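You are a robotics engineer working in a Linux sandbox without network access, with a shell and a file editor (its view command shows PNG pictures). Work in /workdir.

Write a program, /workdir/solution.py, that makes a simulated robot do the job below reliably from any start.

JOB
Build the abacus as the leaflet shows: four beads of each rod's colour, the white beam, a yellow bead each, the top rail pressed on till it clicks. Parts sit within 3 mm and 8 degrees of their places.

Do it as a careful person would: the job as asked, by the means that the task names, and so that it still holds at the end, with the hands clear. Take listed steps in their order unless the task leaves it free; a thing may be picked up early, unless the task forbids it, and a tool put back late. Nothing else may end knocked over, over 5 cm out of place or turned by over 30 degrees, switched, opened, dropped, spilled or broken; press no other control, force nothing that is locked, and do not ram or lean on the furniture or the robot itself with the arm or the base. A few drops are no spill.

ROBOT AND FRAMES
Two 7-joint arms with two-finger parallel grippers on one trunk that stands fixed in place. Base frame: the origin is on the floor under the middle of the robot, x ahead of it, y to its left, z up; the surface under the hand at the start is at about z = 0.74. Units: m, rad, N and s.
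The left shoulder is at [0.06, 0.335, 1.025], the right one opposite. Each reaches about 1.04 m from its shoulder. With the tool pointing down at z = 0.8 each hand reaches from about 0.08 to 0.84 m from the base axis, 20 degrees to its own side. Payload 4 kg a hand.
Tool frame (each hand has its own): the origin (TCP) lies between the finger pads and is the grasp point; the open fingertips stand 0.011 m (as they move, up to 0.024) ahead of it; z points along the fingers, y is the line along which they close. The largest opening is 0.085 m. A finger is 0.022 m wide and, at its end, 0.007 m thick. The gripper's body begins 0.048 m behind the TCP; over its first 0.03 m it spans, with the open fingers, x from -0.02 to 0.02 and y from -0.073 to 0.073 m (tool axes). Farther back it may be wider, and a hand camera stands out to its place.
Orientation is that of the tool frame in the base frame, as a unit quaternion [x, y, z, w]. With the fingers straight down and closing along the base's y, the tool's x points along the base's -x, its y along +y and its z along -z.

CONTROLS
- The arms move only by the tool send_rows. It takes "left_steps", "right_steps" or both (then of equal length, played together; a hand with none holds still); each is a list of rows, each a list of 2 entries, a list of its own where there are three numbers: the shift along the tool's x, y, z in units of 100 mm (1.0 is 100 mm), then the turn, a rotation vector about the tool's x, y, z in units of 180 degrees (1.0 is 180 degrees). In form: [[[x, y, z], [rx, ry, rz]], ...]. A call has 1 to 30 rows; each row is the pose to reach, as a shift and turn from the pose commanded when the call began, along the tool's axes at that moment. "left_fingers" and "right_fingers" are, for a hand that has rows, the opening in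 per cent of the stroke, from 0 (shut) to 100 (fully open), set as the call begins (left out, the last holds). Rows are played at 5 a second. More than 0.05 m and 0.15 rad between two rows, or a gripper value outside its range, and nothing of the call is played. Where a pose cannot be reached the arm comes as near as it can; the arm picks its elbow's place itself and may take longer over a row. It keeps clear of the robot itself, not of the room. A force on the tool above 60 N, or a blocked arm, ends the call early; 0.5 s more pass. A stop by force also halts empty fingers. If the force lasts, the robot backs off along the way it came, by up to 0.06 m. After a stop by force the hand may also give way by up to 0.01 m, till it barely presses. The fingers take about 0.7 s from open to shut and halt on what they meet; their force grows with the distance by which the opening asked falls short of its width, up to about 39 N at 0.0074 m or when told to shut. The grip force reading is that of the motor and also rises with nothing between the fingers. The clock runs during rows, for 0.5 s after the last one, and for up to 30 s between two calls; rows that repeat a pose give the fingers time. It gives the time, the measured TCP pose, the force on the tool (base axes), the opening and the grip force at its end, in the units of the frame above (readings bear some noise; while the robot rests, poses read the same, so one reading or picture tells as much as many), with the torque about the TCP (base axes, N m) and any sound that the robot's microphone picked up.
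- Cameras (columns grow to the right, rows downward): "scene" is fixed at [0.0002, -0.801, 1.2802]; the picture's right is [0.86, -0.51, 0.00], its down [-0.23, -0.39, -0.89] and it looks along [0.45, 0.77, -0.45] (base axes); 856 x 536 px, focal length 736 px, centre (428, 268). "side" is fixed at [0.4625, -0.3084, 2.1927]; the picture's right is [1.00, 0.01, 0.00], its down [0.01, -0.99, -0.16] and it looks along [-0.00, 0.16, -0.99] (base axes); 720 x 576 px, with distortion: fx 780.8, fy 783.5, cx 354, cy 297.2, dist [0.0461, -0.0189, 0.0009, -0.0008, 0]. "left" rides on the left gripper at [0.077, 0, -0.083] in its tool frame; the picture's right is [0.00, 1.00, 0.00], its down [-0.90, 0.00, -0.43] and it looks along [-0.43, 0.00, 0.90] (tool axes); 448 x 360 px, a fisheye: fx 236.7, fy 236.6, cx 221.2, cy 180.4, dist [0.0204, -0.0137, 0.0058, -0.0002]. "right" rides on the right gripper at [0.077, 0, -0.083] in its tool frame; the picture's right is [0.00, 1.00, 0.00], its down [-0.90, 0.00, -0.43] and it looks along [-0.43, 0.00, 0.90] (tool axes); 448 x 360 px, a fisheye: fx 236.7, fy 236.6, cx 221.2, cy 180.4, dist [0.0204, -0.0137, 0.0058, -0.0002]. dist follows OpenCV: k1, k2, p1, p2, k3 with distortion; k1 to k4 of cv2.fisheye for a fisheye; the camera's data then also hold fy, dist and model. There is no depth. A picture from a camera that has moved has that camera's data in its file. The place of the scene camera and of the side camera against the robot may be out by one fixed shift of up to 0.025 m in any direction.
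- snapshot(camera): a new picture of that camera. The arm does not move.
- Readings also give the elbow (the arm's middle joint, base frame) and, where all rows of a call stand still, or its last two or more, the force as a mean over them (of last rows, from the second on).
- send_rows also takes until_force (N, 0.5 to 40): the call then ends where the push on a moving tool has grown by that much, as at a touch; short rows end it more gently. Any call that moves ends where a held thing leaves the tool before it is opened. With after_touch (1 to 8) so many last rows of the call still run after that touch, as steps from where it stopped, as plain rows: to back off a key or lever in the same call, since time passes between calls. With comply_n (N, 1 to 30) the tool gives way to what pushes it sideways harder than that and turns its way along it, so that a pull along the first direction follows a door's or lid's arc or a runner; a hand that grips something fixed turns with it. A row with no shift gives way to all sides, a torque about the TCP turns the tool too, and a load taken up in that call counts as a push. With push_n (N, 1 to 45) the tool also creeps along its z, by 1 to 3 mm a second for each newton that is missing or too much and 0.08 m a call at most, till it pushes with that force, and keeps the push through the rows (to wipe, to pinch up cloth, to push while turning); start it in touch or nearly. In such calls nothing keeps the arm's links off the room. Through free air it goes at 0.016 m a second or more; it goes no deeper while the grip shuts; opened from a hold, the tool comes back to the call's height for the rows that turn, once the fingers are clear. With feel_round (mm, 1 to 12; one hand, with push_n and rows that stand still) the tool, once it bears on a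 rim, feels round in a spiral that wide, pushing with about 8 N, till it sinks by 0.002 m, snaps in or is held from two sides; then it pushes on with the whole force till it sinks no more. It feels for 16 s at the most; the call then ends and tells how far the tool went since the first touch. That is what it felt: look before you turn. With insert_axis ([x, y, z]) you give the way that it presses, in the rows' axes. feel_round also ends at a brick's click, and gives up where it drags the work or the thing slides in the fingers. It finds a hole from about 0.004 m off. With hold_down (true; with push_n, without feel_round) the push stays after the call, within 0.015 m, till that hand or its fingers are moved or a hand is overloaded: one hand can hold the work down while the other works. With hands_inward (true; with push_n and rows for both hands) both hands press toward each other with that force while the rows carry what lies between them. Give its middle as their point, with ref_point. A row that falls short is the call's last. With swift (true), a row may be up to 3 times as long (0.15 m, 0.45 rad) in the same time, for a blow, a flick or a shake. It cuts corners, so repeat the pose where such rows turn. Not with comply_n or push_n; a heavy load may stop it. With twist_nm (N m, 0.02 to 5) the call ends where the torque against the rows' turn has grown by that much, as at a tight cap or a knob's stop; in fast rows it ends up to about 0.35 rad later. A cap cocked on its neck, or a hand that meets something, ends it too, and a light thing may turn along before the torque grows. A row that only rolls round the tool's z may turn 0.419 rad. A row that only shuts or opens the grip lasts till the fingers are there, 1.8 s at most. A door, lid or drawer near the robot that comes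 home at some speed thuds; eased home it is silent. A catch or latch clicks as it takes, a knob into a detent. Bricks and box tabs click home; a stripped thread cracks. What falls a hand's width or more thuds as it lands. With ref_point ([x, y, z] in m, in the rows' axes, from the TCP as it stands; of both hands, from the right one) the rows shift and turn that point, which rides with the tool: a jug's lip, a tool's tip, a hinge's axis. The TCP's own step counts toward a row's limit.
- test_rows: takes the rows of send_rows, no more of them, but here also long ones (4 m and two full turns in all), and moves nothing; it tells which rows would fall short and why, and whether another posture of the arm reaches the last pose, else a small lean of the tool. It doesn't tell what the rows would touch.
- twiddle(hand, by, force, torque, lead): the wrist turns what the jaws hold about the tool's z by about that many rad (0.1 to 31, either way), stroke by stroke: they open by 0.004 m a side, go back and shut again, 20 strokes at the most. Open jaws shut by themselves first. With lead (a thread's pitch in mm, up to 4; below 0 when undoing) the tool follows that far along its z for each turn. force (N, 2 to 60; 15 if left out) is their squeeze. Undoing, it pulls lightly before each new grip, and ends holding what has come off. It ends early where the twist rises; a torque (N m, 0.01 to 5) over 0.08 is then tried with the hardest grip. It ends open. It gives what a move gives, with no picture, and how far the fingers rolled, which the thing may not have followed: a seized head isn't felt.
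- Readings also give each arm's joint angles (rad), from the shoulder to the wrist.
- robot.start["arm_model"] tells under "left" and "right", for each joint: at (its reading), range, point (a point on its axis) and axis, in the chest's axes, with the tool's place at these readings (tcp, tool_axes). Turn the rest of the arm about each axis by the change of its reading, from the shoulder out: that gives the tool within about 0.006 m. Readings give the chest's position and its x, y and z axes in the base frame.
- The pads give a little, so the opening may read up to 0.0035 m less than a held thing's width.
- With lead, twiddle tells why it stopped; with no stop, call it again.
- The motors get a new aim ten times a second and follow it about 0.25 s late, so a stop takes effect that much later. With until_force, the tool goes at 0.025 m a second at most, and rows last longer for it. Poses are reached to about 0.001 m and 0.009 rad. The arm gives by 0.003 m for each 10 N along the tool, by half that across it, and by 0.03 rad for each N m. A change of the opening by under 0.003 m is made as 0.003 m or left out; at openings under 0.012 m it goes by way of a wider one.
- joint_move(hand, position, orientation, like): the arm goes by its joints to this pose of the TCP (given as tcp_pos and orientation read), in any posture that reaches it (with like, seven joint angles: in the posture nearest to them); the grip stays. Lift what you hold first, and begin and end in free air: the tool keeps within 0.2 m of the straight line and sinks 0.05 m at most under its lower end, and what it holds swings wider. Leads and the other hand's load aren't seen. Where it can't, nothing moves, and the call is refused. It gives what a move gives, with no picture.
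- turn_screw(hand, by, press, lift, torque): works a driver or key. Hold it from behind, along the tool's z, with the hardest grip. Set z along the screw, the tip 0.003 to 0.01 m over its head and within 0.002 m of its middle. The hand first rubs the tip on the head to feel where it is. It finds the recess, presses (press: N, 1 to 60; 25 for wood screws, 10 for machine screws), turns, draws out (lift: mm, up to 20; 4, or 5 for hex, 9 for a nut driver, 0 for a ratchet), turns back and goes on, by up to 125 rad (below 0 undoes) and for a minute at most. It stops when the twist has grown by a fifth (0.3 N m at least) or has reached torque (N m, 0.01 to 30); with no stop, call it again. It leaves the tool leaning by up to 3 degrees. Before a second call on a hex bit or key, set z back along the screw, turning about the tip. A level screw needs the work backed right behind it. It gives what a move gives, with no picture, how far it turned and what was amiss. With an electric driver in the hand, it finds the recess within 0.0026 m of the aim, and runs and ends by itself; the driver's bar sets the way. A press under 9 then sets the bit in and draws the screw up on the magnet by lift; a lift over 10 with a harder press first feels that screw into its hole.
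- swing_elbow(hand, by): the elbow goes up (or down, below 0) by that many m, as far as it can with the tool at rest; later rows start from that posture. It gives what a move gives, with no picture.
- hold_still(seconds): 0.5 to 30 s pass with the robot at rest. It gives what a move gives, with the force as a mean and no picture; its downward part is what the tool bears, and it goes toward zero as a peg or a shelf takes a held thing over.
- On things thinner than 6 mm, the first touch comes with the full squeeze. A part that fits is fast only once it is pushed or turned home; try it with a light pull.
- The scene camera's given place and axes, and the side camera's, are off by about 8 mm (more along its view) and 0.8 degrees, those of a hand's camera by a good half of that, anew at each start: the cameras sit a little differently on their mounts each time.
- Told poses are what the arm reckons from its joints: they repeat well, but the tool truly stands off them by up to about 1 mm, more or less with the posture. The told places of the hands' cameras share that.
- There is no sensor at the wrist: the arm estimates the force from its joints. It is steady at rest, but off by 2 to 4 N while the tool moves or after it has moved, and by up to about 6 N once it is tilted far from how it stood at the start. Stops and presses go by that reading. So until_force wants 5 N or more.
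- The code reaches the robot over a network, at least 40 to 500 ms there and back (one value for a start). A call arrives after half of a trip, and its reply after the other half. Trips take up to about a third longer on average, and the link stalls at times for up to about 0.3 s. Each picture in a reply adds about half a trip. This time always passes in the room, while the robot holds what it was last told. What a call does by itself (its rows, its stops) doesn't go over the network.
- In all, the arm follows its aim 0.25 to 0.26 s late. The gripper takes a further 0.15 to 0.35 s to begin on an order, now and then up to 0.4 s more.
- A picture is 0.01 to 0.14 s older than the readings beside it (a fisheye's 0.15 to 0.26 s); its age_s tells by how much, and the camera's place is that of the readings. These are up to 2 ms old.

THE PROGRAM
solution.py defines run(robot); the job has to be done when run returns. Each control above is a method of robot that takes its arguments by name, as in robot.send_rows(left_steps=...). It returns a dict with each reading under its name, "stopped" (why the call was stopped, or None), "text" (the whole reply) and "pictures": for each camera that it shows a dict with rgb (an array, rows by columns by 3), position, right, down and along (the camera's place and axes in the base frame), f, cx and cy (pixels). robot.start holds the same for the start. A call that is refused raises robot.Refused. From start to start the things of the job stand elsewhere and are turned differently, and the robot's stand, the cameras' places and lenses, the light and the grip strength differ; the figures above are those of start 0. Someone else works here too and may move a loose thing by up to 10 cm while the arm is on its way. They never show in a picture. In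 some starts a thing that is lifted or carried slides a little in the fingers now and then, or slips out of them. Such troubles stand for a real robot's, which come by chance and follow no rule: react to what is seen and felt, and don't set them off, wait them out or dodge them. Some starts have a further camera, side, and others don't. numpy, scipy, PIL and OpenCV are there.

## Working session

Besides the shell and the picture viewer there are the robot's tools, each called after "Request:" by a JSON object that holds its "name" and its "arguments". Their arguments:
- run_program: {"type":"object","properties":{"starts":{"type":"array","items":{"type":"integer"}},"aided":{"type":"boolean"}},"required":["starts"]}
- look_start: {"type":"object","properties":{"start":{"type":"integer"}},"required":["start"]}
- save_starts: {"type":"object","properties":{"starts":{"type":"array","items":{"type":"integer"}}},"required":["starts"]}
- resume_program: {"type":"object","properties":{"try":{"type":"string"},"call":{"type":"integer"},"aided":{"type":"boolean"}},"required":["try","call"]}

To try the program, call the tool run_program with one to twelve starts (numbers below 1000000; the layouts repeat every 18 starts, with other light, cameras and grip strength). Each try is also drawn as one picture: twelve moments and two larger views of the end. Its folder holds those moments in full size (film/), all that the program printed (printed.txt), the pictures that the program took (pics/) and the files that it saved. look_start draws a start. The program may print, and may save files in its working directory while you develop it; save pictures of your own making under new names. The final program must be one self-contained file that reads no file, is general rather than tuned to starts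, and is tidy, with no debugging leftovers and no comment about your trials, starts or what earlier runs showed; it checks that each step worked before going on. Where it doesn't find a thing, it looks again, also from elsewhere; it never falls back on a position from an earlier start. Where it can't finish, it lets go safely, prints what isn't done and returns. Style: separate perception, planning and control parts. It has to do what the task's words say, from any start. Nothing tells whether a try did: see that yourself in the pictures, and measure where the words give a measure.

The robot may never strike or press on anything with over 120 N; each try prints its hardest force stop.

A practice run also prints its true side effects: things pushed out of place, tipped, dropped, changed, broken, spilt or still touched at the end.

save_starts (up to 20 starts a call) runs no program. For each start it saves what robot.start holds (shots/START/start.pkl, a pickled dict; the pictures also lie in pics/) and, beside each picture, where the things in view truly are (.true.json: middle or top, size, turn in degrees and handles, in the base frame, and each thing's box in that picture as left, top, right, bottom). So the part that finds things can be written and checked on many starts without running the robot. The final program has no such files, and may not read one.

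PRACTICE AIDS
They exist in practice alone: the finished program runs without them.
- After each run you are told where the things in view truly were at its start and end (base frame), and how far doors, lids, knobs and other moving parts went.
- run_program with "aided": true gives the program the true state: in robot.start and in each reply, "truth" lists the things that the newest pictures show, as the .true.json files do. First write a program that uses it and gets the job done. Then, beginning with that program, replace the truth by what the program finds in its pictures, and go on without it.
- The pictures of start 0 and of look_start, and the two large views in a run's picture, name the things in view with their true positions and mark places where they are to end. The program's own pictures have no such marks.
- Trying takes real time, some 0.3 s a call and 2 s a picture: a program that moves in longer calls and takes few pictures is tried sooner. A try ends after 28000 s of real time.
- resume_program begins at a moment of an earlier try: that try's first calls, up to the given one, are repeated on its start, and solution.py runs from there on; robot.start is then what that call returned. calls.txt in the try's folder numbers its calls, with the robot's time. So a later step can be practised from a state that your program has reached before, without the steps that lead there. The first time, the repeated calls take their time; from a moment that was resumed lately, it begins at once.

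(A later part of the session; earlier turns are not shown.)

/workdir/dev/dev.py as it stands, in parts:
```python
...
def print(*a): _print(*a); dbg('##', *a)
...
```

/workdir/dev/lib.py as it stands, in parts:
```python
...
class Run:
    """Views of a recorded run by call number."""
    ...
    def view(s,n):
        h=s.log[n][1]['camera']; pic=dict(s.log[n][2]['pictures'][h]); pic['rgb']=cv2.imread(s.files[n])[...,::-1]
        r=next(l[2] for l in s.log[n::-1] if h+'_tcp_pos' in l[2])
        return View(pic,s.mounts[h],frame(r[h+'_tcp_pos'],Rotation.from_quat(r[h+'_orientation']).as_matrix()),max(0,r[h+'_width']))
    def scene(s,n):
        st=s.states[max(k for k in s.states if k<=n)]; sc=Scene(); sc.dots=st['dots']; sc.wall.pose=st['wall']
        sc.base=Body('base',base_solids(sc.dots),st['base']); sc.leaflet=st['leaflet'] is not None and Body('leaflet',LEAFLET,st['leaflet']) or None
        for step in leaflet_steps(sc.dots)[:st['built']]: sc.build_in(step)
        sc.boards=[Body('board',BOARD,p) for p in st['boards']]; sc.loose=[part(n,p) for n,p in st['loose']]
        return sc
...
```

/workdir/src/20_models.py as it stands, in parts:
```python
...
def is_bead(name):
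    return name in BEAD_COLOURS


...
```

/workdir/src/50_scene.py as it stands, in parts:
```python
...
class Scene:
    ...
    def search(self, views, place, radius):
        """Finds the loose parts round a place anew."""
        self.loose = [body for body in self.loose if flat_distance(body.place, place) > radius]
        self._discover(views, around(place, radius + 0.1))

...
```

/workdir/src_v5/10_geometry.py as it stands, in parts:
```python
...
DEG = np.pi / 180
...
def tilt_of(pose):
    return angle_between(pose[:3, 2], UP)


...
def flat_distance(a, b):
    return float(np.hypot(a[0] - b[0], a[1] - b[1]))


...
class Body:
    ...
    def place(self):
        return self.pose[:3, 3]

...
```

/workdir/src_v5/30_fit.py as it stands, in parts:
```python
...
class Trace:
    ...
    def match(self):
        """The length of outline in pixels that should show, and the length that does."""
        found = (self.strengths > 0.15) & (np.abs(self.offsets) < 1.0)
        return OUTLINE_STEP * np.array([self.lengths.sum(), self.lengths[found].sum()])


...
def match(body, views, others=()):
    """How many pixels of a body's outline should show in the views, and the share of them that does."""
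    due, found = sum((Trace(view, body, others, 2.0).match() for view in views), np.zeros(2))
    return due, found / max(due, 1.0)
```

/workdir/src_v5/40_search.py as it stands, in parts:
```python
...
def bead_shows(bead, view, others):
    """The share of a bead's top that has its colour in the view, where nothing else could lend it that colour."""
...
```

```bash
cd /workdir && cat src/50_scene.py
```

```text
def on_table(pose):
    return upright((*pose[:2, 3], TABLE_Z), yaw_of(pose))


def upside_up(body):
    """Gives a part that is the same both ways up the pose in which its z points upward; a bead gets no spin."""
    if is_bead(body.name):
        body.pose = frame(body.place, turn_between(UP, body.pose[:3, 2] * np.sign(body.pose[2, 2])))
    elif body.name == "beam" and body.pose[2, 2] < 0:
        body.pose = body.pose @ SIDES[2]
    return body


def lying_pose(body, boards):
    """The pose in which the table and the boards bear a part that lies at this place and yaw, with this side up.

    Whether it just reaches onto a board's edge or just misses it is decided by the pose that it has now.
    """
    side = side_facing(body.name, body.pose)
    width, height = section(body.name, side)
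    level = upright(body.place * [1, 1, 0], yaw_of(body.pose))
    length, width = (0.013, 0.013) if is_bead(body.name) else (BAR_LENGTH, width)
    foot = np.array(list(itertools.product(np.linspace(-length, length, 41), np.linspace(-width, width, 14), [0]))) / 2

    def borne(margin):
        floor = np.full(len(foot), TABLE_Z)
        for board in boards:
            on_board = np.abs(apply(inverse(board.pose) @ level, foot)[:, :2]) < board.solids[0].high[:2] + margin
            floor[on_board.all(axis=1)] = TABLE_Z + BOARD_THICKNESS
        z, along, across = linprog([1, 0, 0], -np.c_[np.ones(len(foot)), foot[:, :2]], -floor, bounds=(None, None)).x
        normal = unit([-along, -across, 1])
        return level @ frame(UP * (z + height / 2 / normal[2]), turn_between(UP, normal)) @ inverse(SIDES[side])

    def misfit(pose):
        return np.abs(foot @ ((pose - body.pose) @ SIDES[side])[2, :3] + pose[2, 3] - body.place[2]).mean()

    return min((borne(margin * MM) for margin in (0, -2.5, 2.5)), key=misfit)


class Scene:
    """What is known of the table, kept up to date from the hands' pictures."""

    def __init__(self):
        self.table = Body("table", TABLE, frame(UP * TABLE_Z))
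        self.wall = Body("wall", WALL, frame(Y * WALL_GUESS))
        self.base = self.leaflet = self.dots = None
        self.boards, self.loose, self.built = [], [], []

    @property
    def standing(self):
        return [body for body in (self.base, self.leaflet) if body]

    @property
    def floors(self):
        foot = [Body("foot", LEAFLET_FOOT, on_table(self.leaflet.pose))] if self.leaflet else []
        return [self.table] + self.boards + foot

    def obstacles(self, but=None):
        return [body for body in self.standing + [self.wall] + self.loose if body is not but]

    def parts(self, name):
        return [body for body in self.loose if body.name == name]

    def seated(self, step):
        return part(step.name, self.base.pose @ step.seat)

    def place_base(self, views):
        """Searches the views for the base; tells whether it was found."""
        first = self.base is None
        found = find_base(views, [] if first else self.base.cargo, self.standing[1:], calibrate=first)
        if found is None or self.dots not in (None, found[1]):
            return False
        if first:
            self.dots = found[1]
            self.base = Body("base", base_solids(self.dots), found[0].pose)
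        self.base.pose = found[0].pose
        return True

    def place_room(self, views):
        self.leaflet = find_leaflet(views) or self.leaflet
        self.wall.pose = frame(Y * (find_wall(views) or self.wall.place[1]))

    def calibrate(self, views):
        """Fits the cameras' mounts to the base and the beads, which all views must show in the same places."""
        beads = [bead.expect(6 * MM, 6 * MM, 10 * DEG, 0.01) for bead in find_beads(views, self.standing, [])]
        self.base.expect(6 * MM, 0.2 * MM, 0.1 * DEG, 2 * DEG, on_table(self.base.pose))
        fit([self.base] + beads, views, self.standing[1:], (7, 5, 3, 2, 1.5, 1.5), calibrate=True)

    def take_stock(self, views):
        """Finds the boards and all loose parts anew."""
        self.boards = find_boards(views, self.standing) or self.boards
        self.loose = []
        self._discover(views, TABLE_AREA)

    def search(self, views, place, radius):
        """Finds the loose parts round a place anew."""
        self.loose = [body for body in self.loose if flat_distance(body.place, place) > radius]
        self._discover(views, around(place, radius + 0.1))

    def _discover(self, views, area, held=()):
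        """Adds the parts that show in an area; with several views also the beads that lie on the base or the beam."""
        for name in ("beam", "rail"):
            if name not in self.built + [body.name for body in self.loose + list(held)]:
                bar = find_bar(name, views, self.standing, area)
                self.loose += [self._rested(bar, views)] if bar else []
        self.loose += [self._rested(bead, views) for bead in find_beads(views, self.standing, self.loose, area)]
        if len(views) > 1 and self.built:
            for top in [PLATE_TOP] + [POST_TOP + KINDS["beam"].height] * ("beam" in self.built):
                beads = find_beads(views, self.standing, self.loose, around(self.base.place, 0.13), TABLE_Z + top)
                self.loose += [self._rested(bead, views) for bead in beads
                               if clearance(bead.bulk, [bead.pose], [self.base])[0] < 6 * MM]

    def _rested(self, body, views):
        """Fits a part as it would lie on the table and the boards, if that suits the pictures."""
        free = upside_up(body).pose
        if is_bead(body.name) and tilt_of(free) > 8 * DEG:
            return body
        nearest = showing(body, views, self.standing, 3)
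        least = match(body, nearest, self.standing)[1] - 0.2
        for _ in range(2):
            body.expect(3 * MM, 0.02 * MM, 0.01 * DEG, 2 * DEG, lying_pose(body, self.boards))
            share = fit_and_rate(body, nearest, self.standing, (3, 2, 1.5))
        if share < least or abs(body.place[2] - free[2, 3]) > 5 * MM:
            body.pose = free
        return holes_down(upside_up(body), views, self.standing)

    def check_base(self, view, others=()):
        """Whether the base is in its place, as far as a view from above it tells. A view from close by refits it."""
        base, before = self.base, self.base.pose
        others = [*others, *self.standing[1:]]
        due = match(base, [view], others)[0]
        if due < 120 or view.hand.place[2] < TABLE_Z + RAIL_TOP:
            return True
        base.expect(2 * MM, 0.3 * MM, 0.1 * DEG, 0.5 * DEG, on_table(before))
        shows = fit_and_rate(base, [view], others, (3, 2, 1.5)) > 0.5
        if not shows or flat_distance(view.hand.place, base.place) > 0.15:
            base.pose = before
        return shows or due < 300

    def still_there(self, body, view):
        """Whether a close view shows a loose part where it was; refits it in its own plane."""
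        before = body.pose
        axes = (before @ SIDES[side_facing(body.name, before, -view.hand.pose[:3, 2])])[:3, :3]
        body.expect_along(axes, np.array([2, 2, 0.05]) * MM, np.array([0.05, 0.05, 1]) * DEG)
        share = fit_and_rate(body, [view], self.obstacles(body), (7, 4, 2.5, 1.5))
        return share > 0.4 and offset(before, body.pose)[0] < 4 * MM

    def review(self, views, place, radius, held=()):
        """Brings the parts round a place up to date: refits them, drops those that are gone and adds new ones."""
        for board in self.boards:
            if flat_distance(board.place, place) < 0.2 + radius:
                fit([board.expect(MM, 0.1 * MM, 0.01 * DEG, 0.3 * DEG)], views, self.obstacles(), (3, 2, 1.5))
        for body in list(self.loose):
            extent = 0 if is_bead(body.name) else BAR_LENGTH / 2
            others = self.obstacles(body) + list(held)
            if flat_distance(body.place, place) < radius + extent and showing(body, views[-1:], others):
                tilt = 8 * DEG if is_bead(body.name) else 2 * DEG
                fit([body.expect(5 * MM, 2 * MM, tilt, 3 * DEG)], views, others, (6, 4, 2.5, 1.5))
                if match(body, views[-1:], others)[1] > 0.5:
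                    self._rested(body, views)
                else:
                    self.loose.remove(body)
        self._discover(views[-1:], around(place, radius + 0.1), held)

    def shows_seated(self, step, view):
        """Whether the view shows the step's part in its seat."""
        body, others = self.seated(step), [self.base] + self.loose
        if is_bead(step.name):
            return bead_shows(body, view, others) + match(body, [view], others)[1] > 0.55
        share = fit_and_rate(body.expect(0.5 * MM, MM, 0.5 * DEG, 0.5 * DEG), [view], others, (2.5, 1.5))
        distance, angle = offset(body.pose, body.prior)
        return share > 0.36 and distance < 3 * MM and angle < 4 * DEG

    def build_in(self, step):
        self.base.cargo += [solid.moved(step.seat) for solid in KINDS[step.name].solids if not solid.mark]
        self.built.append(step.name)
```

```bash
cd /workdir && cat src/40_search.py
```

```text
class Floorplan:
    """The views laid onto one level of the room, cell by cell."""

    def __init__(self, views, z, area, cell, hiders=()):
        (x0, x1), (y0, y1) = area
        self.z, self.cell = z, cell
        self.xs, self.ys = np.arange(x0, x1, cell), np.arange(y0, y1, cell)
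        self.shape = len(self.xs), len(self.ys)
        points = np.stack([*np.meshgrid(self.xs, self.ys, indexing="ij"), np.full(self.shape, z)], -1).reshape(-1, 3)
        self.layers, self.weight = [], np.zeros(self.shape)
        for view in views:
            steep = -unit(points - view.eye)[:, 2]
            cells = np.flatnonzero(steep > 0.4)
            cells = cells[view.sees(points[cells])]
            for body in hiders:
                cells = cells[~body.hides(view.eye, points[cells], 2 * MM)]
            self.layers.append((view, cells, np.float32(view.project(points[cells])), np.float32(steep[cells] ** 4)))
            self.weight.flat[cells] += steep[cells] ** 4
        self.seen = (self.weight > 0).astype(np.float32)

    def paint(self, name):
        total = np.zeros(self.shape)
        for view, cells, pixels, weights in self.layers:
            total.flat[cells] += view.paints[name].at(pixels) * weights
        return (total / np.maximum(self.weight, 1e-9)).astype(np.float32)

    def peaks(self, name, pattern, size, yaws, count, apart):
        """The best (contrast, place, yaw) of a pattern that gives the masks of a thing and of its surroundings."""
        paint = self.paint(name)
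        steps = np.arange(-int(size / self.cell), int(size / self.cell) + 1) * self.cell
        dx, dy = np.meshgrid(steps, steps, indexing="ij")
        best, best_yaw = np.zeros((2, *self.shape))
        for yaw in yaws:
            means, shown = [], True
            for mask in pattern(dx * np.cos(yaw) + dy * np.sin(yaw), dy * np.cos(yaw) - dx * np.sin(yaw)):
                kernel = (mask / mask.sum()).astype(np.float32)
                total, share = (cv2.filter2D(image, -1, kernel, borderType=cv2.BORDER_CONSTANT)
                                for image in (paint, self.seen))
                means.append(total / np.maximum(share, 0.01))
                shown = shown & (share > 0.5)
            contrast = np.where(shown, means[0] - means[1], 0)
            best_yaw[contrast > best] = yaw
            best = np.maximum(best, contrast)
        found = []
        while len(found) < count and best.max() > 0.2:
            i, j = np.unravel_index(best.argmax(), self.shape)
            found.append((best[i, j], np.array([self.xs[i], self.ys[j], self.z]), best_yaw[i, j]))
            best[np.hypot(*np.meshgrid(self.xs - self.xs[i], self.ys - self.ys[j], indexing="ij")) < apart] = 0
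        return found


HALF_TURN = np.arange(-90, 90, 4) * DEG


def rectangle(length, width, rim):
    def pattern(x, y):
        out = np.maximum(np.abs(x) - length / 2, np.abs(y) - width / 2)
        return out < -2 * MM, (out > 4 * MM) & (out < 4 * MM + rim)
    return pattern


def disc(x, y):
    r = np.hypot(x, y)
    return (r > 6 * MM) & (r < 16 * MM), (r > 25 * MM) & (r < 33 * MM)


def leaflet_foot(x, y):
    return ((x > 0) & (x < 0.014) & (np.abs(y) < 0.21),
            (x > -0.02) & (x < 0.014) & (np.abs(y) < 0.24) & ((x < -0.004) | (np.abs(y) > 0.215)))


def around(place, radius):
    return (place[0] - radius, place[0] + radius), (place[1] - radius, place[1] + radius)


def showing(body, views, others=(), count=5):
    """The views that show most of a body."""
    probes = apply(body.pose, np.concatenate([solid.corners[::max(1, len(solid.corners) // 12)]
                                              for solid in body.bulk]))
    rated = []
    for view in views:
        seen = view.sees(probes)
        for other in others:
            if other is not body and seen.any():
                seen[seen] = ~other.hides(view.eye, probes[seen])
        if seen.mean() > 0.25:
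            rated.append((seen.mean() / np.linalg.norm(view.eye - body.place), view))
    return [view for _, view in sorted(rated, key=lambda pair: -pair[0])[:count]]


def fit_and_rate(body, views, others, reaches):
    """Fits a body and gives the share of its outline that the views bear out."""
    fit([body], views, others, reaches)
    due, share = match(body, views, others)
    return share if due > 30 else 0.0


def best_fitted(guesses, views, others, least, reaches=(10, 7, 4, 2.5, 1.5), possible=bool):
    """The guess that the pictures bear out best once it is fitted, if any is possible and does well enough."""
    rated = [(fit_and_rate(body, showing(body, views, others), others, reaches), body) for body in guesses]
    rated = [(share, body) for share, body in rated if share >= least and possible(body)]
    return max(rated, key=lambda pair: pair[0], default=(0, None))[1]


def has_room(body, others):
    """Whether a fitted part is, within the fit's errors, above the table and outside the other things."""
    return lowest(body.bulk, body.pose) > TABLE_Z - 8 * MM and clearance(body.bulk, [body.pose], others)[0] > -4 * MM


def read_dots(base, views, others):
    """The colours of the three dots by the rods, and how clearly the faintest of them shows."""
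    colours, clearness = [], []
    for x in RODS:
        point = apply(base.pose, np.array([[x * MM, DOT_SIDE * MM, PLATE_TOP + MM]]))
        shares = [[view.paints[colour].at(view.project(point))[0] for colour in ROD_COLOURS] for view in views
                  if view.sees(point)[0] and not any(body.hides(view.eye, point)[0] for body in [base, *others])]
        shares = np.mean(shares, axis=0) if shares else np.zeros(3)
        colours.append(ROD_COLOURS[shares.argmax()])
        clearness.append(shares.max())
    return tuple(colours), min(clearness) if len(set(colours)) == 3 else 0.0


def find_base(views, cargo, others, calibrate):
    """The base and the colours of its rods; None if it does not show. With calibrate, the mounts are fitted too."""
    def forget_calibration():
        for view in views if calibrate else ():
            view.mount.pose = view.error = np.eye(4)

    plan = Floorplan(views, TABLE_Z + PLATE_TOP, TABLE_AREA, 4 * MM, others)
    for _, place, yaw in plan.peaks("brown", rectangle(0.21, 0.08, 0.02), 0.14, HALF_TURN, 8, 0.04):
        for half_turn in (0, np.pi):
            base = Body("base", base_solids(), upright(place - UP * PLATE_TOP, yaw + half_turn), cargo)
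            nearest = showing(base, views, others, 8)
            fit([base.expect(0.02, MM, 0.2 * DEG, 0.2)], nearest, others, (14, 12, 9, 6, 4, 2.5, 2), calibrate)
            dots, clearness = read_dots(base, views, others)
            if match(base, nearest, others)[1] > 0.55 and clearness > 0.3:
                return base, dots
            forget_calibration()
    return None


def find_leaflet(views):
    plan = Floorplan(views, TABLE_Z + 5 * MM, ((0.6, 1.1), TABLE_AREA[1]), 4 * MM)
    lean = frame(axes=turn(Y * LEAFLET_LEAN))
    guesses = [Body("leaflet", LEAFLET, upright(place, yaw) @ lean).expect(0.02, 2 * MM, 0.5 * DEG, 0.1)
               for _, place, yaw in plan.peaks("paper", leaflet_foot, 0.25, np.arange(-30, 31, 2) * DEG, 8, 0.04)]
    return best_fitted(guesses, views, (), 0.4)


def find_boards(views, others):
    plan = Floorplan(views, TABLE_Z + BOARD_THICKNESS, TABLE_AREA, 6 * MM, others)
    boards = []
    for contrast, place, yaw in plan.peaks("board", rectangle(0.3, 0.25, 0.02), 0.23, HALF_TURN, 2, 0.25):
        if contrast > 0.35:
            board = Body("board", BOARD, upright(place - UP * BOARD_THICKNESS, yaw))
            fit([board.expect(0.01, 0.1 * MM, 0.01 * DEG, 0.1)], showing(board, views), others, (10, 7, 4, 2.5, 1.5))
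            boards.append(board)
    return boards


def find_wall(views):
    """The y at which the table ends at the bluer wall on its left, or None."""
    plan = Floorplan(views, TABLE_Z, ((0.3, 0.6), (0.46, 0.8)), 5 * MM)
    blueness = np.percentile(plan.paint("wall"), 70, axis=0)
    rise = blueness[3:] - blueness[:-3]
    return plan.ys[rise.argmax() + 1] if rise.max() > 0.3 else None


def painted_points(paint, views, others, area):
    """Points in the room over an area that show a paint from all sides, where no known thing accounts for it."""
    (x0, x1), (y0, y1) = area
    grid = np.mgrid[x0:x1:0.008, y0:y1:0.008, TABLE_Z + 0.01:TABLE_Z + 0.2:0.008].reshape(3, -1).T
    rasters, found = [view.paints[paint].widened() for view in views], []
    for points in np.array_split(grid, len(grid) // 40000 + 1):
        ayes, noes = np.zeros((2, len(points)))
        for view, raster in zip(views, rasters):
            seen = view.sees(points)
            for other in others:
                seen[seen] = ~other.hides(view.eye, view.eye + 5 * (points[seen] - view.eye), 2 * MM)
            painted = raster.at(view.project(points)) > 0.5
            ayes, noes = ayes + (seen & painted), noes + (seen & ~painted)
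            points, ayes, noes = (values[noes < 2 + ayes / 3] for values in (points, ayes, noes))
        found.append(points[ayes >= 2 + 3 * noes])
    return np.concatenate(found)


def bar_lines(points, count=2):
    """Poses with their x along the bar-long lines that have most of the points on them."""
    poses = []
    points = points[::len(points) // 3000 + 1]
    while len(poses) < 2 * count and len(points) > 20:
        def on_line(middle, way):
            along = (points - middle) @ way
            return (np.abs(along) < BAR_LENGTH / 2) & (np.sum((points - middle) ** 2, 1) - along ** 2 < 0.014 ** 2)

        pairs = np.random.default_rng(0).choice(points, (1500, 2))
        mine = max((on_line((a + b) / 2, unit(b - a)) for a, b in pairs), key=np.sum)
        for _ in range(3):
            middle = points[mine].mean(0)
            way = np.linalg.svd(points[mine] - middle, full_matrices=False)[2][0]
            mine = on_line(middle, way)
        axes = turn(UP * np.arctan2(way[1], way[0])) @ turn(Y * np.arctan2(-way[2], np.hypot(*way[:2])))
        along = (points[mine] - middle) @ way
        poses += [frame(middle + way * shift, axes)
                  for shift in (along.min() + BAR_LENGTH / 2, along.max() - BAR_LENGTH / 2)]
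        points = points[~mine]
    return poses


def find_bar(name, views, others, area):
    """The beam or the rail, or None. Several views find it also where it leans on something or lies on its side."""
    kind, paint = KINDS[name], "paper" if name == "beam" else "brown"
    plan = Floorplan(views, TABLE_Z + 4 * MM + kind.height, area, 3 * MM, others)
    peaks = plan.peaks(paint, rectangle(BAR_LENGTH, kind.width, 0.012), 0.125, HALF_TURN, 4, 0.06)
    guesses = [part(name, upright(place - UP * kind.height / 2, yaw)).expect(0.015, 5 * MM, 1.5 * DEG, 0.1)
               for _, place, yaw in peaks]
    if len(views) > 1:
        guesses += [part(name, pose @ frame(axes=turn(X * roll * DEG))).expect(0.015, 0.015, 15 * DEG, 0.1)
                    for pose in bar_lines(painted_points(paint, views, others, area)) for roll in (0, 45, -45, 90)]
    return best_fitted(guesses, views, others, 0.55, possible=lambda bar: has_room(bar, others))


def holes_show(rail, face, views, others):
    """How clearly holes show in a rail's top (1) or underside (-1); middling where that face is out of sight."""
    spots = [apply(rail.pose, np.array([(x + beside, 0, face * 9) for x in RODS + DOWELS]) * MM)
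             for beside in (0, -9, 9)]
    contrasts = [0.2, 0.2]
    for view in views:
        seen = view.sees(spots[0]) & (face * unit(view.eye - spots[0]) @ rail.pose[:3, 2] > 0.3)
        for other in others:
            seen &= ~other.hides(view.eye, spots[0], 2 * MM)
        hole, before, after = (view.paints["hole"].at(view.project(points)) for points in spots)
        contrasts += list((hole - np.maximum(before, after)).clip(0, 0.8)[seen])
    return np.mean(contrasts)


def holes_down(body, views, others):
    """Turns the rail's pose over if the views show its holes in what was taken for its top."""
    if body.name == "rail" and holes_show(body, 1, views, others) > holes_show(body, -1, views, others) + 0.05:
        body.pose = body.pose @ SIDES[2]
    return body


def settle_bead(bead, views, others):
    """Fits a bead as lying flat, and as leaning each way where that does not suit the pictures."""
    share = fit_and_rate(bead.expect(8 * MM, 5 * MM, 15 * DEG, 0.01), views, others, (7, 4, 2.5, 1.5))
    trials, place = [(share, bead.pose)], bead.place
    if share < 0.75 or tilt_of(bead.pose) > 6 * DEG:
        leans = [(30, way) for way in range(0, 360, 60)] + [(85, way) for way in range(0, 180, 45)]
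        for lean, way in leans:
            if lean < 45 or max(share for share, _ in trials) < 0.6:
                axes = turn(turn(UP * way * DEG) @ X * lean * DEG)
                bead.expect(8 * MM, 5 * MM, 15 * DEG, 15 * DEG, frame(place, axes))
                trials.append((fit_and_rate(bead, views, others, (5, 3, 2, 1.5)), bead.pose))
    share, bead.pose = max(trials, key=lambda pair: pair[0])
    return share


def find_beads(views, others, known, area=TABLE_AREA, floor=TABLE_Z):
    """The loose beads that the views show on or near a floor, besides the known ones."""
    plan = Floorplan(views, floor + 0.014, area, 3 * MM, others)
    found = []

    def is_new(place, apart):
        return all(bead.name != colour or np.linalg.norm(bead.place - place) > apart for bead in known + found)

    for colour in BEAD_COLOURS:
        for contrast, place, _ in plan.peaks(colour, disc, 0.035, [0.0], 7, 0.028):
            if contrast > 0.3 and is_new(place, 0.018):
                bead = part(colour, frame(place))
                if (settle_bead(bead, showing(bead, views, others, 4), others) > 0.45 and has_room(bead, others)
                        and floor + 4 * MM < bead.place[2] < floor + 0.06 and is_new(bead.place, 0.026)):
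                    found.append(bead)
    return found


def find_in_hand(held, views, others):
    """Fits a part to views, the first from the hand that holds it; gives the share of its outline that shows.

    The pads leave it free to slide along their faces and to pivot between them.
    """
    start, axes = held.pose, views[0].hand.pose[:3, :3]
    pivot, roll = (20 * DEG, 3 * DEG) if is_bead(held.name) else (5 * DEG, 0.1 * DEG)
    trials = []
    for slide, sink, swing in ((0, 0, 0), (1, 0, 0), (-1, 0, 0), (0, 1, 0), (0, 0, 1), (0, 0, -1),
                               (2, 0, 0), (-2, 0, 0), (0, 0, 2), (0, 0, -2)):
        guess = frame(start[:3, 3] + axes @ [slide, 0, sink] * 6 * MM, turn(axes[:, 1] * swing * pivot) @ start[:3, :3])
        held.expect_along(axes, np.array([4, 1, 3]) * MM, (roll, 0.4 * pivot, roll), guess)
        share = fit_and_rate(held, views, others, (8, 5, 3, 2, 1.5, 1.5))
        distance, angle = offset(start, held.pose)
        trials.append((share - 2 * distance - 0.03 * angle / pivot, share, held.pose))
        if share > 0.95:
            break
    _, share, held.pose = max(trials, key=lambda trial: trial[0])
    holes_down(held, views, others)
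    return share


def bead_shows(bead, view, others):
    """The share of a bead's top that has its colour in the view, where nothing else could lend it that colour."""
    rings = [(r * np.cos(a), r * np.sin(a), 4) for r in range(7, 17) for a in np.arange(0, 2 * np.pi, 2 / r)]
    points = apply(bead.pose, np.array(rings) * MM)
    points = points[view.sees(points)]
    for other in others:
        eye, local = apply(inverse(other.pose), view.eye), apply(inverse(other.pose), points)
        clear = np.ones(len(points), bool)
        for solid in other.solids + other.cargo:
            alike = solid.paint == bead.name
            clear &= solid.entry(eye, local, 2.5 * MM if alike else MM) > (1e9 if alike else 1)
        points = points[clear]
    return float(np.mean(view.paints[bead.name].at(view.project(points)) > 0.5)) if len(points) > 25 else 0.0
```

```bash
cd /workdir && cat src/80_control.py
```

```text
# ============================================================================
# Control
# ============================================================================

class Mishap(Exception):
    """Something did not go as planned."""


class Slip(Mishap):
    """The part has left the fingers."""

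    def __init__(self, hand):
        super().__init__(f"it slipped out of the {hand.name} hand")
        self.hand = hand


class Missing(Mishap):
    """A thing is not to be found, or cannot be got at."""


class Hand:
    """One arm with its gripper and its camera. The hold is the pose of the held part in the tool frame."""

    def __init__(self, robot, name):
        self.robot, self.name = robot, name
        self.arm, self.mount = Arm(robot.start, name), Mount()
        self.held, self.hold, self.hold_is_sure = None, None, False
        self.clicks = 0
        self._read(robot.start)

    def _read(self, reply):
        self.aim = self.pose = frame(reply[f"{self.name}_tcp_pos"],
                                     Rotation.from_quat(reply[f"{self.name}_orientation"]).as_matrix())
        self.angles = np.array(reply[f"{self.name}_joint angles"])
        self.opening = max(0.0, reply[f"{self.name}_width"])
        self.force = np.linalg.norm(reply[f"{self.name}_force"])
        self.clicks += any(sound in str(reply.get("heard")) for sound in ("snap", "click"))

    def _call(self, control, **arguments):
        try:
            reply = control(**arguments)
        except self.robot.Refused as refusal:
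            raise Mishap(f"the {self.name} arm refuses a move ({refusal})") from refusal
        self._read(reply)
        if self.held and self.opening < KINDS[self.held].height / 2:
            self.held = None
            raise Slip(self)
        return reply

    def solids(self):
        load = [solid.moved(self.hold) for solid in KINDS[self.held].solids if not solid.mark] if self.held else []
        return hand_solids(self.opening) + load

    def look(self):
        picture = self.robot.snapshot(camera=self.name)["pictures"][self.name]
        return View(picture, self.mount, self.pose, self.opening)

    def play(self, path, fingers=None, **limits):
        """Moves through the poses; tells whether the last was reached. The limits are those of send_rows."""
        path = list(path) + [path[-1]]
        if fingers is not None:
            limits[f"{self.name}_fingers"] = float(np.clip(100 * fingers / STROKE, 0, 100))
        while path:
            poses = list(itertools.takewhile(lambda pose: offset(self.aim, pose)[1] < 2.8, path[:30]))
            path = path[len(poses):]
            rows = [[(10 * local[:3, 3]).tolist(), (rotvec(local[:3, :3]) / np.pi).tolist()]
                    for local in inverse(self.aim) @ np.array(poses)]
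            stopped = self._call(self.robot.send_rows, **{f"{self.name}_steps": rows}, **limits)["stopped"]
            if stopped and "as much as was asked" not in stopped:
                raise Mishap(stopped)
            distance, angle = offset(self.pose, poses[-1])
            if stopped or distance > 3.5 * MM or angle > 2 * DEG:
                return False
            halfway = turn(rotvec(self.pose[:3, :3] @ poses[-1][:3, :3].T) / 2) @ poses[-1][:3, :3]
            self.aim = frame((self.pose[:3, 3] + poses[-1][:3, 3]) / 2, halfway)
        return True

    def move(self, goal, step=ROW_LENGTH, **options):
        return self.play(glide(self.aim, goal, step=step), **options)

    def cross(self, path, fingers):
        """Plays a path that ought to be free; backs off along it if the hand meets something."""
        way = [self.aim] + path
        arrived = self.play(path, fingers)
        if self.force > 12:
            here = int(np.argmin([sum(offset(self.pose, pose)) for pose in way]))
            self.move(way[max(0, here - 2)])
            raise Mishap(f"the {self.name} hand met something on its way")
        return arrived

    def set_fingers(self, opening):
        self.play([self.aim], opening)

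    def push_down(self, force, **options):
        rows = {f"{self.name}_steps": np.zeros((8, 2, 3)).tolist()}
        self._call(self.robot.send_rows, **rows, push_n=force, insert_axis=(-self.pose[2, :3]).tolist(), **options)

    def let_go(self):
        self.held = None
        self.set_fingers(self.opening + Planner.RELEASE_SLACK)

    def lift_elbow(self):
        self._call(self.robot.swing_elbow, hand=self.name, by=0.25)

    def unwind(self):
        """Brings the arm from any posture into an easy one, with the hand parked."""
        parked = self.arm.parked
        if self.pose[2, 3] < parked[2, 3] - 0.04:
            self.move(self.arm.drawn_in(shifted(self.aim, UP * (parked[2, 3] - self.aim[2, 3]))))
        self.lift_elbow()
        self._call(self.robot.joint_move, hand=self.name, position=parked[:3, 3].tolist(), like=Arm.EASY_POSTURE,
                   orientation=Rotation.from_matrix(parked[:3, :3]).as_quat().tolist())


class Builder:
    """Does the steps of the leaflet, checks each and makes good what goes wrong."""

    TRIES, TRIES_PER_GRIP = 30, 6
    # Viewpoints of the left hand as x, y, z, yaw and pitch; the right hand's are their mirror images.
    SURVEY = ((0.42, 0.33, 1.0, 180, 0), (0.6, 0.33, 0.98, 180, 22), (0.58, 0.24, 0.98, 100, 0),
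              (0.45, 0.08, 1.0, 140, 0), (0.58, 0.1, 0.98, 160, 25), (0.5, 0.22, 0.98, 255, 0))
    SECOND_SURVEY = ((0.33, 0.1, 0.97, 120, 0), (0.35, 0.38, 0.97, 100, 15), (0.6, 0.38, 0.97, 110, 15),
                     (0.66, 0.4, 0.97, 185, 30), (0.66, 0.2, 0.97, 200, 30), (0.6, 0.0, 0.97, 130, 25),
                     (0.5, 0.05, 0.97, 230, 0))
    # Where to aim after so many misses, in mm along and across the row of rods.
    NUDGES = ((0, 0), (0, 0), (1.4, 0), (-1.4, 0), (0, 1.4), (0, -1.4), (0, 0), (1.7, 1.7), (-1.7, -1.7),
              (1.7, -1.7), (-1.7, 1.7), (2.8, 0), (-2.8, 0), (0, 2.8), (0, -2.8))

    def __init__(self, robot):
        self.robot = robot
        self.hands = [Hand(robot, "left"), Hand(robot, "right")]
        self.scene = Scene()
        self.planner = Planner(self.scene, self.hands)
        self.steps = leaflet_steps(ROD_COLOURS)
        self.hand, self.misses = self.hands[0], 0

    # Getting about

    def travel(self, hand, goal, fingers=None):
        for other in self.hands:
            if other is not hand:
                self.park(other)
        self.go(hand, goal, fingers)

    def go(self, hand, goal, fingers=None):
        for remedy in (hand.lift_elbow, hand.unwind, None):
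            for _ in range(2):
                path = self.planner.route(hand, goal)
                if path and hand.cross(path, fingers):
                    return
                if not path:
                    break
            if remedy:
                hand.move(self.planner.raised(hand, hand.aim))
                remedy()
        raise Mishap(f"the {hand.name} hand finds no way to {goal[:3, 3].round(2)}")

    def park(self, hand):
        if max(offset(hand.pose, hand.arm.parked)) > 0.03:
            self.go(hand, hand.arm.parked)
            if abs(hand.angles[2]) > 0.5:
                hand.unwind()

    # Looking

    def tour(self, hand, poses):
        views = []
        for pose in (self.planner.vantage(hand, pose) for pose in poses):
            try:
                if np.isfinite(hand.arm.strain(pose)):
                    self.travel(hand, pose)
                    if not hand.held and hand.opening < STROKE - 0.01:
                        hand.set_fingers(STROKE)
                    views.append(hand.look())
            except Mishap as mishap:
                print(f"A viewpoint is left out: {mishap}.")
        return views

    def views_round(self, hand, place, radius=0.07):
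        """Pictures of a place from four sides."""
        place = place * [1, 1, 0] + UP * TRAVEL_Z
        bearing = hand.arm.bearing(pointing_down(place, 0))
        return self.tour(hand, [pointing_down(place, bearing + yaw * hand.arm.side * DEG) @ frame(X * out)
                                for yaw, out in ((180, -0.15), (270, radius), (180, radius), (90, radius))])

    def survey(self, viewpoints, hands=None):
        return [view for hand in hands or self.hands for view in self.tour(hand, [
            pointing_down((x, y * hand.arm.side, z), yaw * hand.arm.side * DEG, Y * pitch * DEG)
            for x, y, z, yaw, pitch in viewpoints])]

    def get_to_know(self):
        """Finds the base, calibrates the cameras on it and finds all else."""
        for hand in self.hands:
            hand.unwind()
        views = []
        for viewpoints in (self.SURVEY, self.SECOND_SURVEY):
            views += self.survey(viewpoints)
            if self.scene.base or self.scene.place_base(views):
                self.scene.place_room(views)
            if self.scene.leaflet:
                break
        if self.scene.base is None:
            raise Missing("the base is nowhere to be seen")
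        for hand in reversed(self.hands):
            views += self.views_round(hand, self.scene.base.place, 0.0)
        self.scene.calibrate(views)
        self.scene.place_room(views)
        self.scene.take_stock(views)

    def find_base_again(self, hand):
        """Looks for a base that is not where it was, and comes back."""
        print("The base does not show where it was: looking for it.")
        start, views = hand.aim, self.views_round(hand, self.scene.base.place)
        if not (self.scene.place_base(views) or self.scene.place_base(views + self.survey(self.SURVEY, [hand]))):
            raise Missing("the base is nowhere to be seen")
        self.travel(hand, start)

    def measure_hold(self, hand, views):
        """Measures how the part is held, in the hand's own view and in any others; gives the part."""
        held = part(hand.held, hand.pose @ hand.hold)
        if is_bead(held.name):
            held.solids = held.bulk + BEAD_RINGS
        screens = [view.hand for view in views] if len(views) > 1 else []
        hand.hold_is_sure = find_in_hand(held, views, self.scene.standing + screens) > 0.5
        if hand.hold_is_sure:
            hand.hold = squared_hold(hand.held, inverse(hand.pose) @ held.pose)
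        return held

    def look(self, hand, screens=()):
        """Takes a picture, and measures in it how the part is held and where the base stands.

        Gives the view, and the held part as a list.
        """
        view, held = hand.look(), []
        if hand.held:
            held = [self.measure_hold(hand, [view])]
        if not self.scene.check_base(view, held + list(screens)):
            self.find_base_again(hand)
        return view, held

    def look_round(self, hand, place):
        """Finds the parts round a place anew."""
        views = self.views_round(hand, place)
        if views:
            self.scene.search(views, place, 0.15)

    def choose_grip(self, step, favourite=None):
        """The best grip on any part that the step can use; looks for such parts anew where there is none."""
        if favourite and favourite.body in self.scene.loose:
            grip = self.planner.grip(favourite.hand, favourite.body, step)
            if grip:
                return grip
        views = []
        for viewpoints in ((), self.SURVEY, self.SECOND_SURVEY):
            if viewpoints:
                print(f"{step.title}: none that a hand can grip is known, looking again.")
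                for hand in self.hands:
                    views += self.survey(viewpoints, [hand]) + self.views_round(hand, self.scene.base.place)
                self.scene.place_base(views)
                self.scene.take_stock(views)
            pairs = list(itertools.product(self.hands, self.scene.parts(step.name)))
            grips = [self.planner.grip(hand, body, step) for hand, body in pairs]
            if any(grips):
                return min(filter(None, grips), key=lambda grip: grip.cost)
            drags = [self.planner.dragging(hand, body) for hand, body in pairs]
            if any(drags):
                self.drag(min(filter(None, drags), key=lambda drag: drag.cost))
                raise Mishap("it lay where no hand could grip it")
        raise Missing("none is found that a hand can grip")

    # Handling

    def drag(self, plan):
        """Sets the shut fingertips on a part, draws it along and looks where it has got to."""
        hand, start = plan.hand, shifted(plan.tool, UP * 6 * MM)
        self.travel(hand, backed(start, APPROACH), 0.0)
        if hand.move(start, step=5 * MM, until_force=9):
            if not hand.move(shifted(plan.tool, -UP * 6 * MM), step=1.5 * MM, until_force=6):
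                pressed = shifted(hand.aim, -UP * 2.5 * MM)
                hand.play([pressed] + glide(pressed, shifted(pressed, plan.shift), step=5 * MM), until_force=20)
        hand.play([shifted(hand.aim, UP * 6 * MM)])
        hand.move(backed(hand.aim, APPROACH / 2))
        self.look_round(hand, plan.body.place + plan.shift / 2)

    def home_in(self, step):
        """Brings a hand before a part, looking at it from high up and from close by; gives the grip."""
        grip, views = None, []
        for _ in range(10):
            grip = self.choose_grip(step, grip)
            hand = grip.hand
            before = hand.arm.drawn_in(backed(grip.tool, APPROACH))
            distance, angle = offset(hand.pose, before)
            if views and distance < 0.01 and angle < 10 * DEG:
                return grip
            if not views or flat_distance(hand.pose[:3, 3], before[:3, 3]) > 0.09:
                before, views = self.planner.raised(hand, before), []
            self.travel(hand, before, grip.opening)
            views = views[-1:] + [self.look(hand)[0]]
            self.scene.review(views, grip.body.place, 0.1)
        raise Mishap("it does not stay put")

    def grasp(self, grip):
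        """Brings the fingers round the part and shuts them; goes back with open fingers if that fails."""
        hand, body, before = grip.hand, grip.body, grip.hand.aim
        near = backed(grip.tool, APPROACH / 2)
        try:
            hand.play(glide(before, near) + glide(near, grip.tool, step=5 * MM), grip.opening, until_force=9)
            if offset(hand.pose, grip.tool)[0] > 2.5 * MM:
                raise Mishap("the fingers met something on their way to it")
            if not self.scene.still_there(body, hand.look()):
                raise Mishap("it does not show between the fingers")
            hand.set_fingers(0.0)
            excess = hand.opening - grip.width
            if not -4 * MM < excess < 7 * MM:
                hand.set_fingers(grip.opening)
                raise Mishap("the fingers did not close on it as they should")
        except Mishap:
            hand.move(before)
            raise
        hold = squared_hold(body.name, inverse(hand.pose) @ body.pose)
        hand.held, hand.hold = body.name, hold if is_bead(body.name) or excess > 1.2 * MM else flat_hold(hold)
        hand.hold[1, 3] = 0.0

    def pick(self, step):
        """Picks up a part for the step; gives the hand that holds it."""
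        for hand in self.hands:
            if abs(hand.angles[2]) > 0.9:
                self.park(hand)
        grip = self.home_in(step)
        hand = grip.hand
        try:
            self.grasp(grip)
        except Mishap:
            self.planner.failed_grips.append(grip.tool)
            self.look_round(hand, grip.body.place)
            raise
        self.scene.loose.remove(grip.body)
        hand.move(hand.arm.drawn_in(shifted(hand.aim, UP * APPROACH)), step=0.015)
        return hand

    def put_down(self, hand, step):
        """Lays the held part on a free spot."""
        for seen in (False, False, False, True):
            tool = self.planner.resting(hand, step)
            if tool is None:
                raise Mishap("there is no free spot to lay it on")
            above = shifted(tool, UP * APPROACH)
            if seen or flat_distance(hand.pose[:3, 3], tool[:3, 3]) < 0.03:
                break
            self.travel(hand, self.planner.raised(hand, above))
            view, held = self.look(hand)
            self.scene.review([view], tool[:3, 3], 0.12, held)
        self.travel(hand, shifted(tool, UP * 0.025))
        hand.move(tool, step=2 * MM, until_force=6)
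        body = upside_up(part(step.name, hand.pose @ hand.hold))
        hand.let_go()
        hand.move(above)
        body.pose = lying_pose(body, self.scene.boards)
        self.scene.loose.append(body)

    def hand_over(self, giver):
        """Lets the other hand take a bar that is not held by its top."""
        taker = next(hand for hand in self.hands if hand is not giver)
        self.park(taker)
        taker.set_fingers(STROKE / 2)
        plan = self.planner.handover(giver, taker)
        if plan is None:
            raise Mishap("the hands find no way to turn it over")
        self.go(giver, plan.offer)
        views, side = [giver.look()], side_facing(giver.held, giver.hold, -UP)
        self.go(taker, backed(self.measure_hold(giver, views).pose @ plan.taking, APPROACH))
        bar = self.measure_hold(giver, views + [taker.look()])
        if side_facing(giver.held, giver.hold, -UP) == side:
            self.grasp(Grip(plan.cost, taker, bar, bar.pose @ plan.taking, plan.width, STROKE / 2))
            giver.let_go()
            giver.move(backed(giver.aim, APPROACH))

    def line_up(self, hand, step):
        """Carries the part to the rods and measures both there; gives the plan for the rest, or None."""
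        plan = None
        for looks in range(6):
            plan = self.planner.threading(hand, hand.hold, step, plan)
            if plan is None:
                return None
            goal = self.planner.lookout(hand, step, plan.tool)
            distance, angle = offset(hand.pose, goal)
            if looks and distance < 0.012 and angle < 6 * DEG:
                return plan if hand.hold_is_sure else None
            self.travel(hand, goal)
            self.look(hand)
        raise Mishap("it does not stay lined up")

    def thread(self, hand, step, plan):
        """Lowers the held part over the rods as far as the hand can go, and lets go of it."""
        tool = shifted(plan.tool, self.scene.base.pose[:3, :2] @ self.NUDGES[self.misses % len(self.NUDGES)] * MM)
        tips = ROD_TOP + KINDS[step.name].height / 2 - step.seat[2, 3]
        entry, inside, end = (shifted(tool, UP * max(lift, plan.lift)) for lift in (tips + 6 * MM, tips - 8 * MM, 0))
        over = self.planner.raised(hand, tool)
        if offset(hand.pose, over)[0] > 0.02:
            self.travel(hand, over)
        path = glide(hand.aim, entry) + [entry] + glide(entry, inside, step=2 * MM) + glide(inside, end, step=5 * MM)
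        if not hand.play(path, until_force=7):
            caught = tool[2, 3] + tips - 4 * MM
            if hand.pose[2, 3] > caught and not is_bead(step.name):
                hand.push_down(9, feel_round=3)
            if hand.pose[2, 3] > caught:
                self.misses += 1
                hand.move(over)
                raise Mishap("it met the tip of a rod")
            hand.move(shifted(hand.aim, UP * (end[2, 3] - hand.aim[2, 3])), step=2 * MM, until_force=10)
        hand.let_go()
        hand.move(self.planner.raised(hand, hand.aim))

    def press_home(self, hand):
        """Presses on the rail's middle with shut fingers, harder each time, till it has clicked."""
        tool = self.planner.pressing(hand, apply(self.scene.base.pose, UP * RAIL_TOP))
        if tool is None:
            raise Mishap("it is out of reach")
        self.travel(hand, hand.arm.drawn_in(shifted(tool, UP * 0.03)), 0.0)
        touched = not hand.move(shifted(tool, -UP * 0.006), step=2 * MM, until_force=6)
        if touched and hand.pose[2, 3] < tool[2, 3] + 6 * MM:
            for force in (15, 30, 45):
                hand.push_down(force)
                if hand.clicks:
                    break
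        hand.move(shifted(hand.aim, UP * 0.05))

    def is_seated(self, hand, step):
        """Looks at the step's seat, from a second side too if the first does not show the part in it."""
        for pose in self.planner.inspections(hand, step.seat):
            self.travel(hand, pose)
            view, _ = self.look(hand, [self.scene.seated(step)])
            if self.scene.shows_seated(step, view):
                return True
        return False

    def deliver(self, step):
        """Takes a part to the step's rods, or a step nearer to a grip that allows it; tells whether it may be there."""
        hand = self.hand = next((hand for hand in self.hands if hand.held), None) or self.pick(step)
        plan = self.line_up(hand, step)
        if plan:
            hand.clicks = 0
            self.thread(hand, step, plan)
        elif side_facing(step.name, hand.hold, -UP):
            self.hand_over(hand)
        else:
            self.put_down(hand, step)
        return bool(plan)

    def finish(self, step):
        """Makes sure that a delivered part is in its seat; where it is not, looks for it. Tells whether it is."""
        hand = self.hand
        for _ in range(3):
            if step.name == "rail":
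                self.press_home(hand)
            if not self.is_seated(hand, step):
                print(f"{step.title}: it does not show in its seat.")
                self.look_round(hand, self.scene.seated(step).place)
                return False
            if step.name != "rail" or hand.clicks:
                return True
        raise Missing("it does not click")

    def do_step(self, step):
        """Brings one part to its seat; tells whether it is there."""
        self.misses, setbacks, delivered, fell_at = 0, 0, False, None
        for _ in range(self.TRIES):
            try:
                if setbacks >= self.TRIES_PER_GRIP and self.hand.held:
                    setbacks = 0
                    self.put_down(self.hand, step)
                if fell_at is not None:
                    self.look_round(self.hand, fell_at)
                fell_at = None
                if delivered or self.deliver(step):
                    delivered = True
                    if self.finish(step):
                        return True
                    delivered = False
            except Slip as slip:
                print(f"{step.title}: {slip}.")
                self.hand, fell_at = slip.hand, slip.hand.pose[:3, 3]
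                delivered = flat_distance(fell_at, self.scene.seated(step).place) < 0.03
            except Missing:
                if step.name != "rail" and self.is_seated(self.hand, step):
                    return True
                raise
            except Mishap as mishap:
                print(f"{step.title}: {mishap}.")
                setbacks += 1
        return False

    def build(self):
        """Does the steps in their order, as far as it can."""
        self.get_to_know()
        self.steps = leaflet_steps(self.scene.dots)
        while self.steps and self.do_step(self.steps[0]):
            self.scene.build_in(self.steps.pop(0))

    def clear_hands(self):
        """Lays down what is still held and parks the hands."""
        for hand in sorted(self.hands, key=lambda hand: not hand.held):
            try:
                if hand.held:
                    self.put_down(hand, self.steps[0])
                self.park(hand)
            except Mishap as mishap:
                print(f"The {hand.name} hand stays where it is: {mishap}.")


def run(robot):
    builder = Builder(robot)
    try:
        builder.build()
    except Mishap as mishap:
        print(f"Giving up: {mishap}.")
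    builder.clear_hands()
    undone = [step.title for step in builder.steps]
    print("Not done: " + ", ".join(undone) + "." if undone else "The abacus is built.")
```

```bash
cd /workdir && cat > dev/t96.py <<'EOF'
"""For every raised-floor bead found in look_rounds: prints its bead_shows shares."""
exec(open('/workdir/dev/lib.py').read())
for d in sorted(glob.glob('/workdir/runs/*/states.pkl')):
    name=d.split('/')[-2]
    if name[:3] not in sys.argv[1].split(','): continue
    r=Run(name); lines=r.text.split('\n'); snaps=[]
    for l in lines:
        m=re.match(r'\[(\d+)\] snap',l)
        if m: snaps.append(int(m.group(1)))
        if l.startswith('    search'):
            ns=snaps[-4:]; sc=r.scene(ns[0]); vs=[r.view(n) for n in ns]; place=np.mean([v.hand.place for v in vs[1::2]],0); n0=len(sc.loose)
            sc.search(vs,place,0.15)
            for b in sc.loose:
                if is_bead(b.name) and (b.place[2]>0.765 or flat_distance(b.place,place)<0.15):
                    print(name,ns,b.name,b.place.round(3).tolist(),'RAISED' if b.place[2]>0.765 else '',round(tilt_of(b.pose)/DEG),[round(bead_shows(b,v,sc.standing),2) for v in vs],flush=True)
EOF
time python dev/t96.py 026,029 2>&1 | tail -80
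```

```text
026_start58 [105, 107, 109, 111] red [0.711, -0.18, 0.757]  0 [0.0, 1.0, 0.93, 0.91]
026_start58 [105, 107, 109, 111] yellow [0.549, -0.236, 0.757]  0 [0.95, 1.0, 1.0, 0.87]
026_start59 [227, 229, 231, 233] green [0.329, -0.364, 0.749]  0 [1.0, 1.0, 1.0, 0.89]
026_start59 [227, 229, 231, 233] yellow [0.485, -0.331, 0.749]  0 [0.0, 1.0, 1.0, 0.92]
026_start59 [227, 229, 231, 233] red [0.625, -0.014, 0.782] RAISED 5 [0.0, 0.0, 0.0, 0.0]
026_start65 [169, 171, 173, 175] blue [0.416, 0.301, 0.749]  0 [1.0, 0.86, 0.85, 1.0]
029_start66 [57, 59, 61, 63] red [0.551, -0.207, 0.757]  0 [1.0, 1.0, 0.99, 0.93]
029_start66 [57, 59, 61, 63] blue [0.506, -0.265, 0.757]  0 [1.0, 1.0, 0.92, 0.8]
029_start66 [57, 59, 61, 63] green [0.582, -0.295, 0.757]  0 [1.0, 1.0, 0.88, 0.84]
029_start67 [292, 294, 296, 298] yellow [0.564, -0.218, 0.757]  0 [1.0, 1.0, 0.9, 0.92]
029_start71 [288, 292, 294, 305] yellow [0.297, -0.165, 0.749]  0 [0.96, 0.98, 0.99, 1.0]
029_start73 [57, 59, 61, 63] red [0.56, -0.203, 0.757]  0 [1.0, 1.0, 1.0, 0.94]
029_start73 [57, 59, 61, 63] green [0.612, -0.268, 0.757]  0 [0.99, 1.0, 0.89, 0.81]
029_start73 [123, 125, 127, 129] red [0.752, 0.026, 0.749]  0 [0.0, 0.93, 0.95, 1.0]
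029_start73 [123, 125, 127, 129] blue [0.626, 0.258, 0.757]  0 [1.0, 1.0, 0.9, 0.76]
029_start73 [123, 125, 127, 129] blue [0.786, 0.12, 0.757]  0 [0.0, 0.94, 0.84, 0.97]
029_start73 [346, 348, 350, 352] yellow [0.625, -0.043, 0.88] RAISED 9 [0.0, 0.0, 0.0, 0.0]
real	1m7.455s
user	1m7.885s
sys	0m0.208s
```

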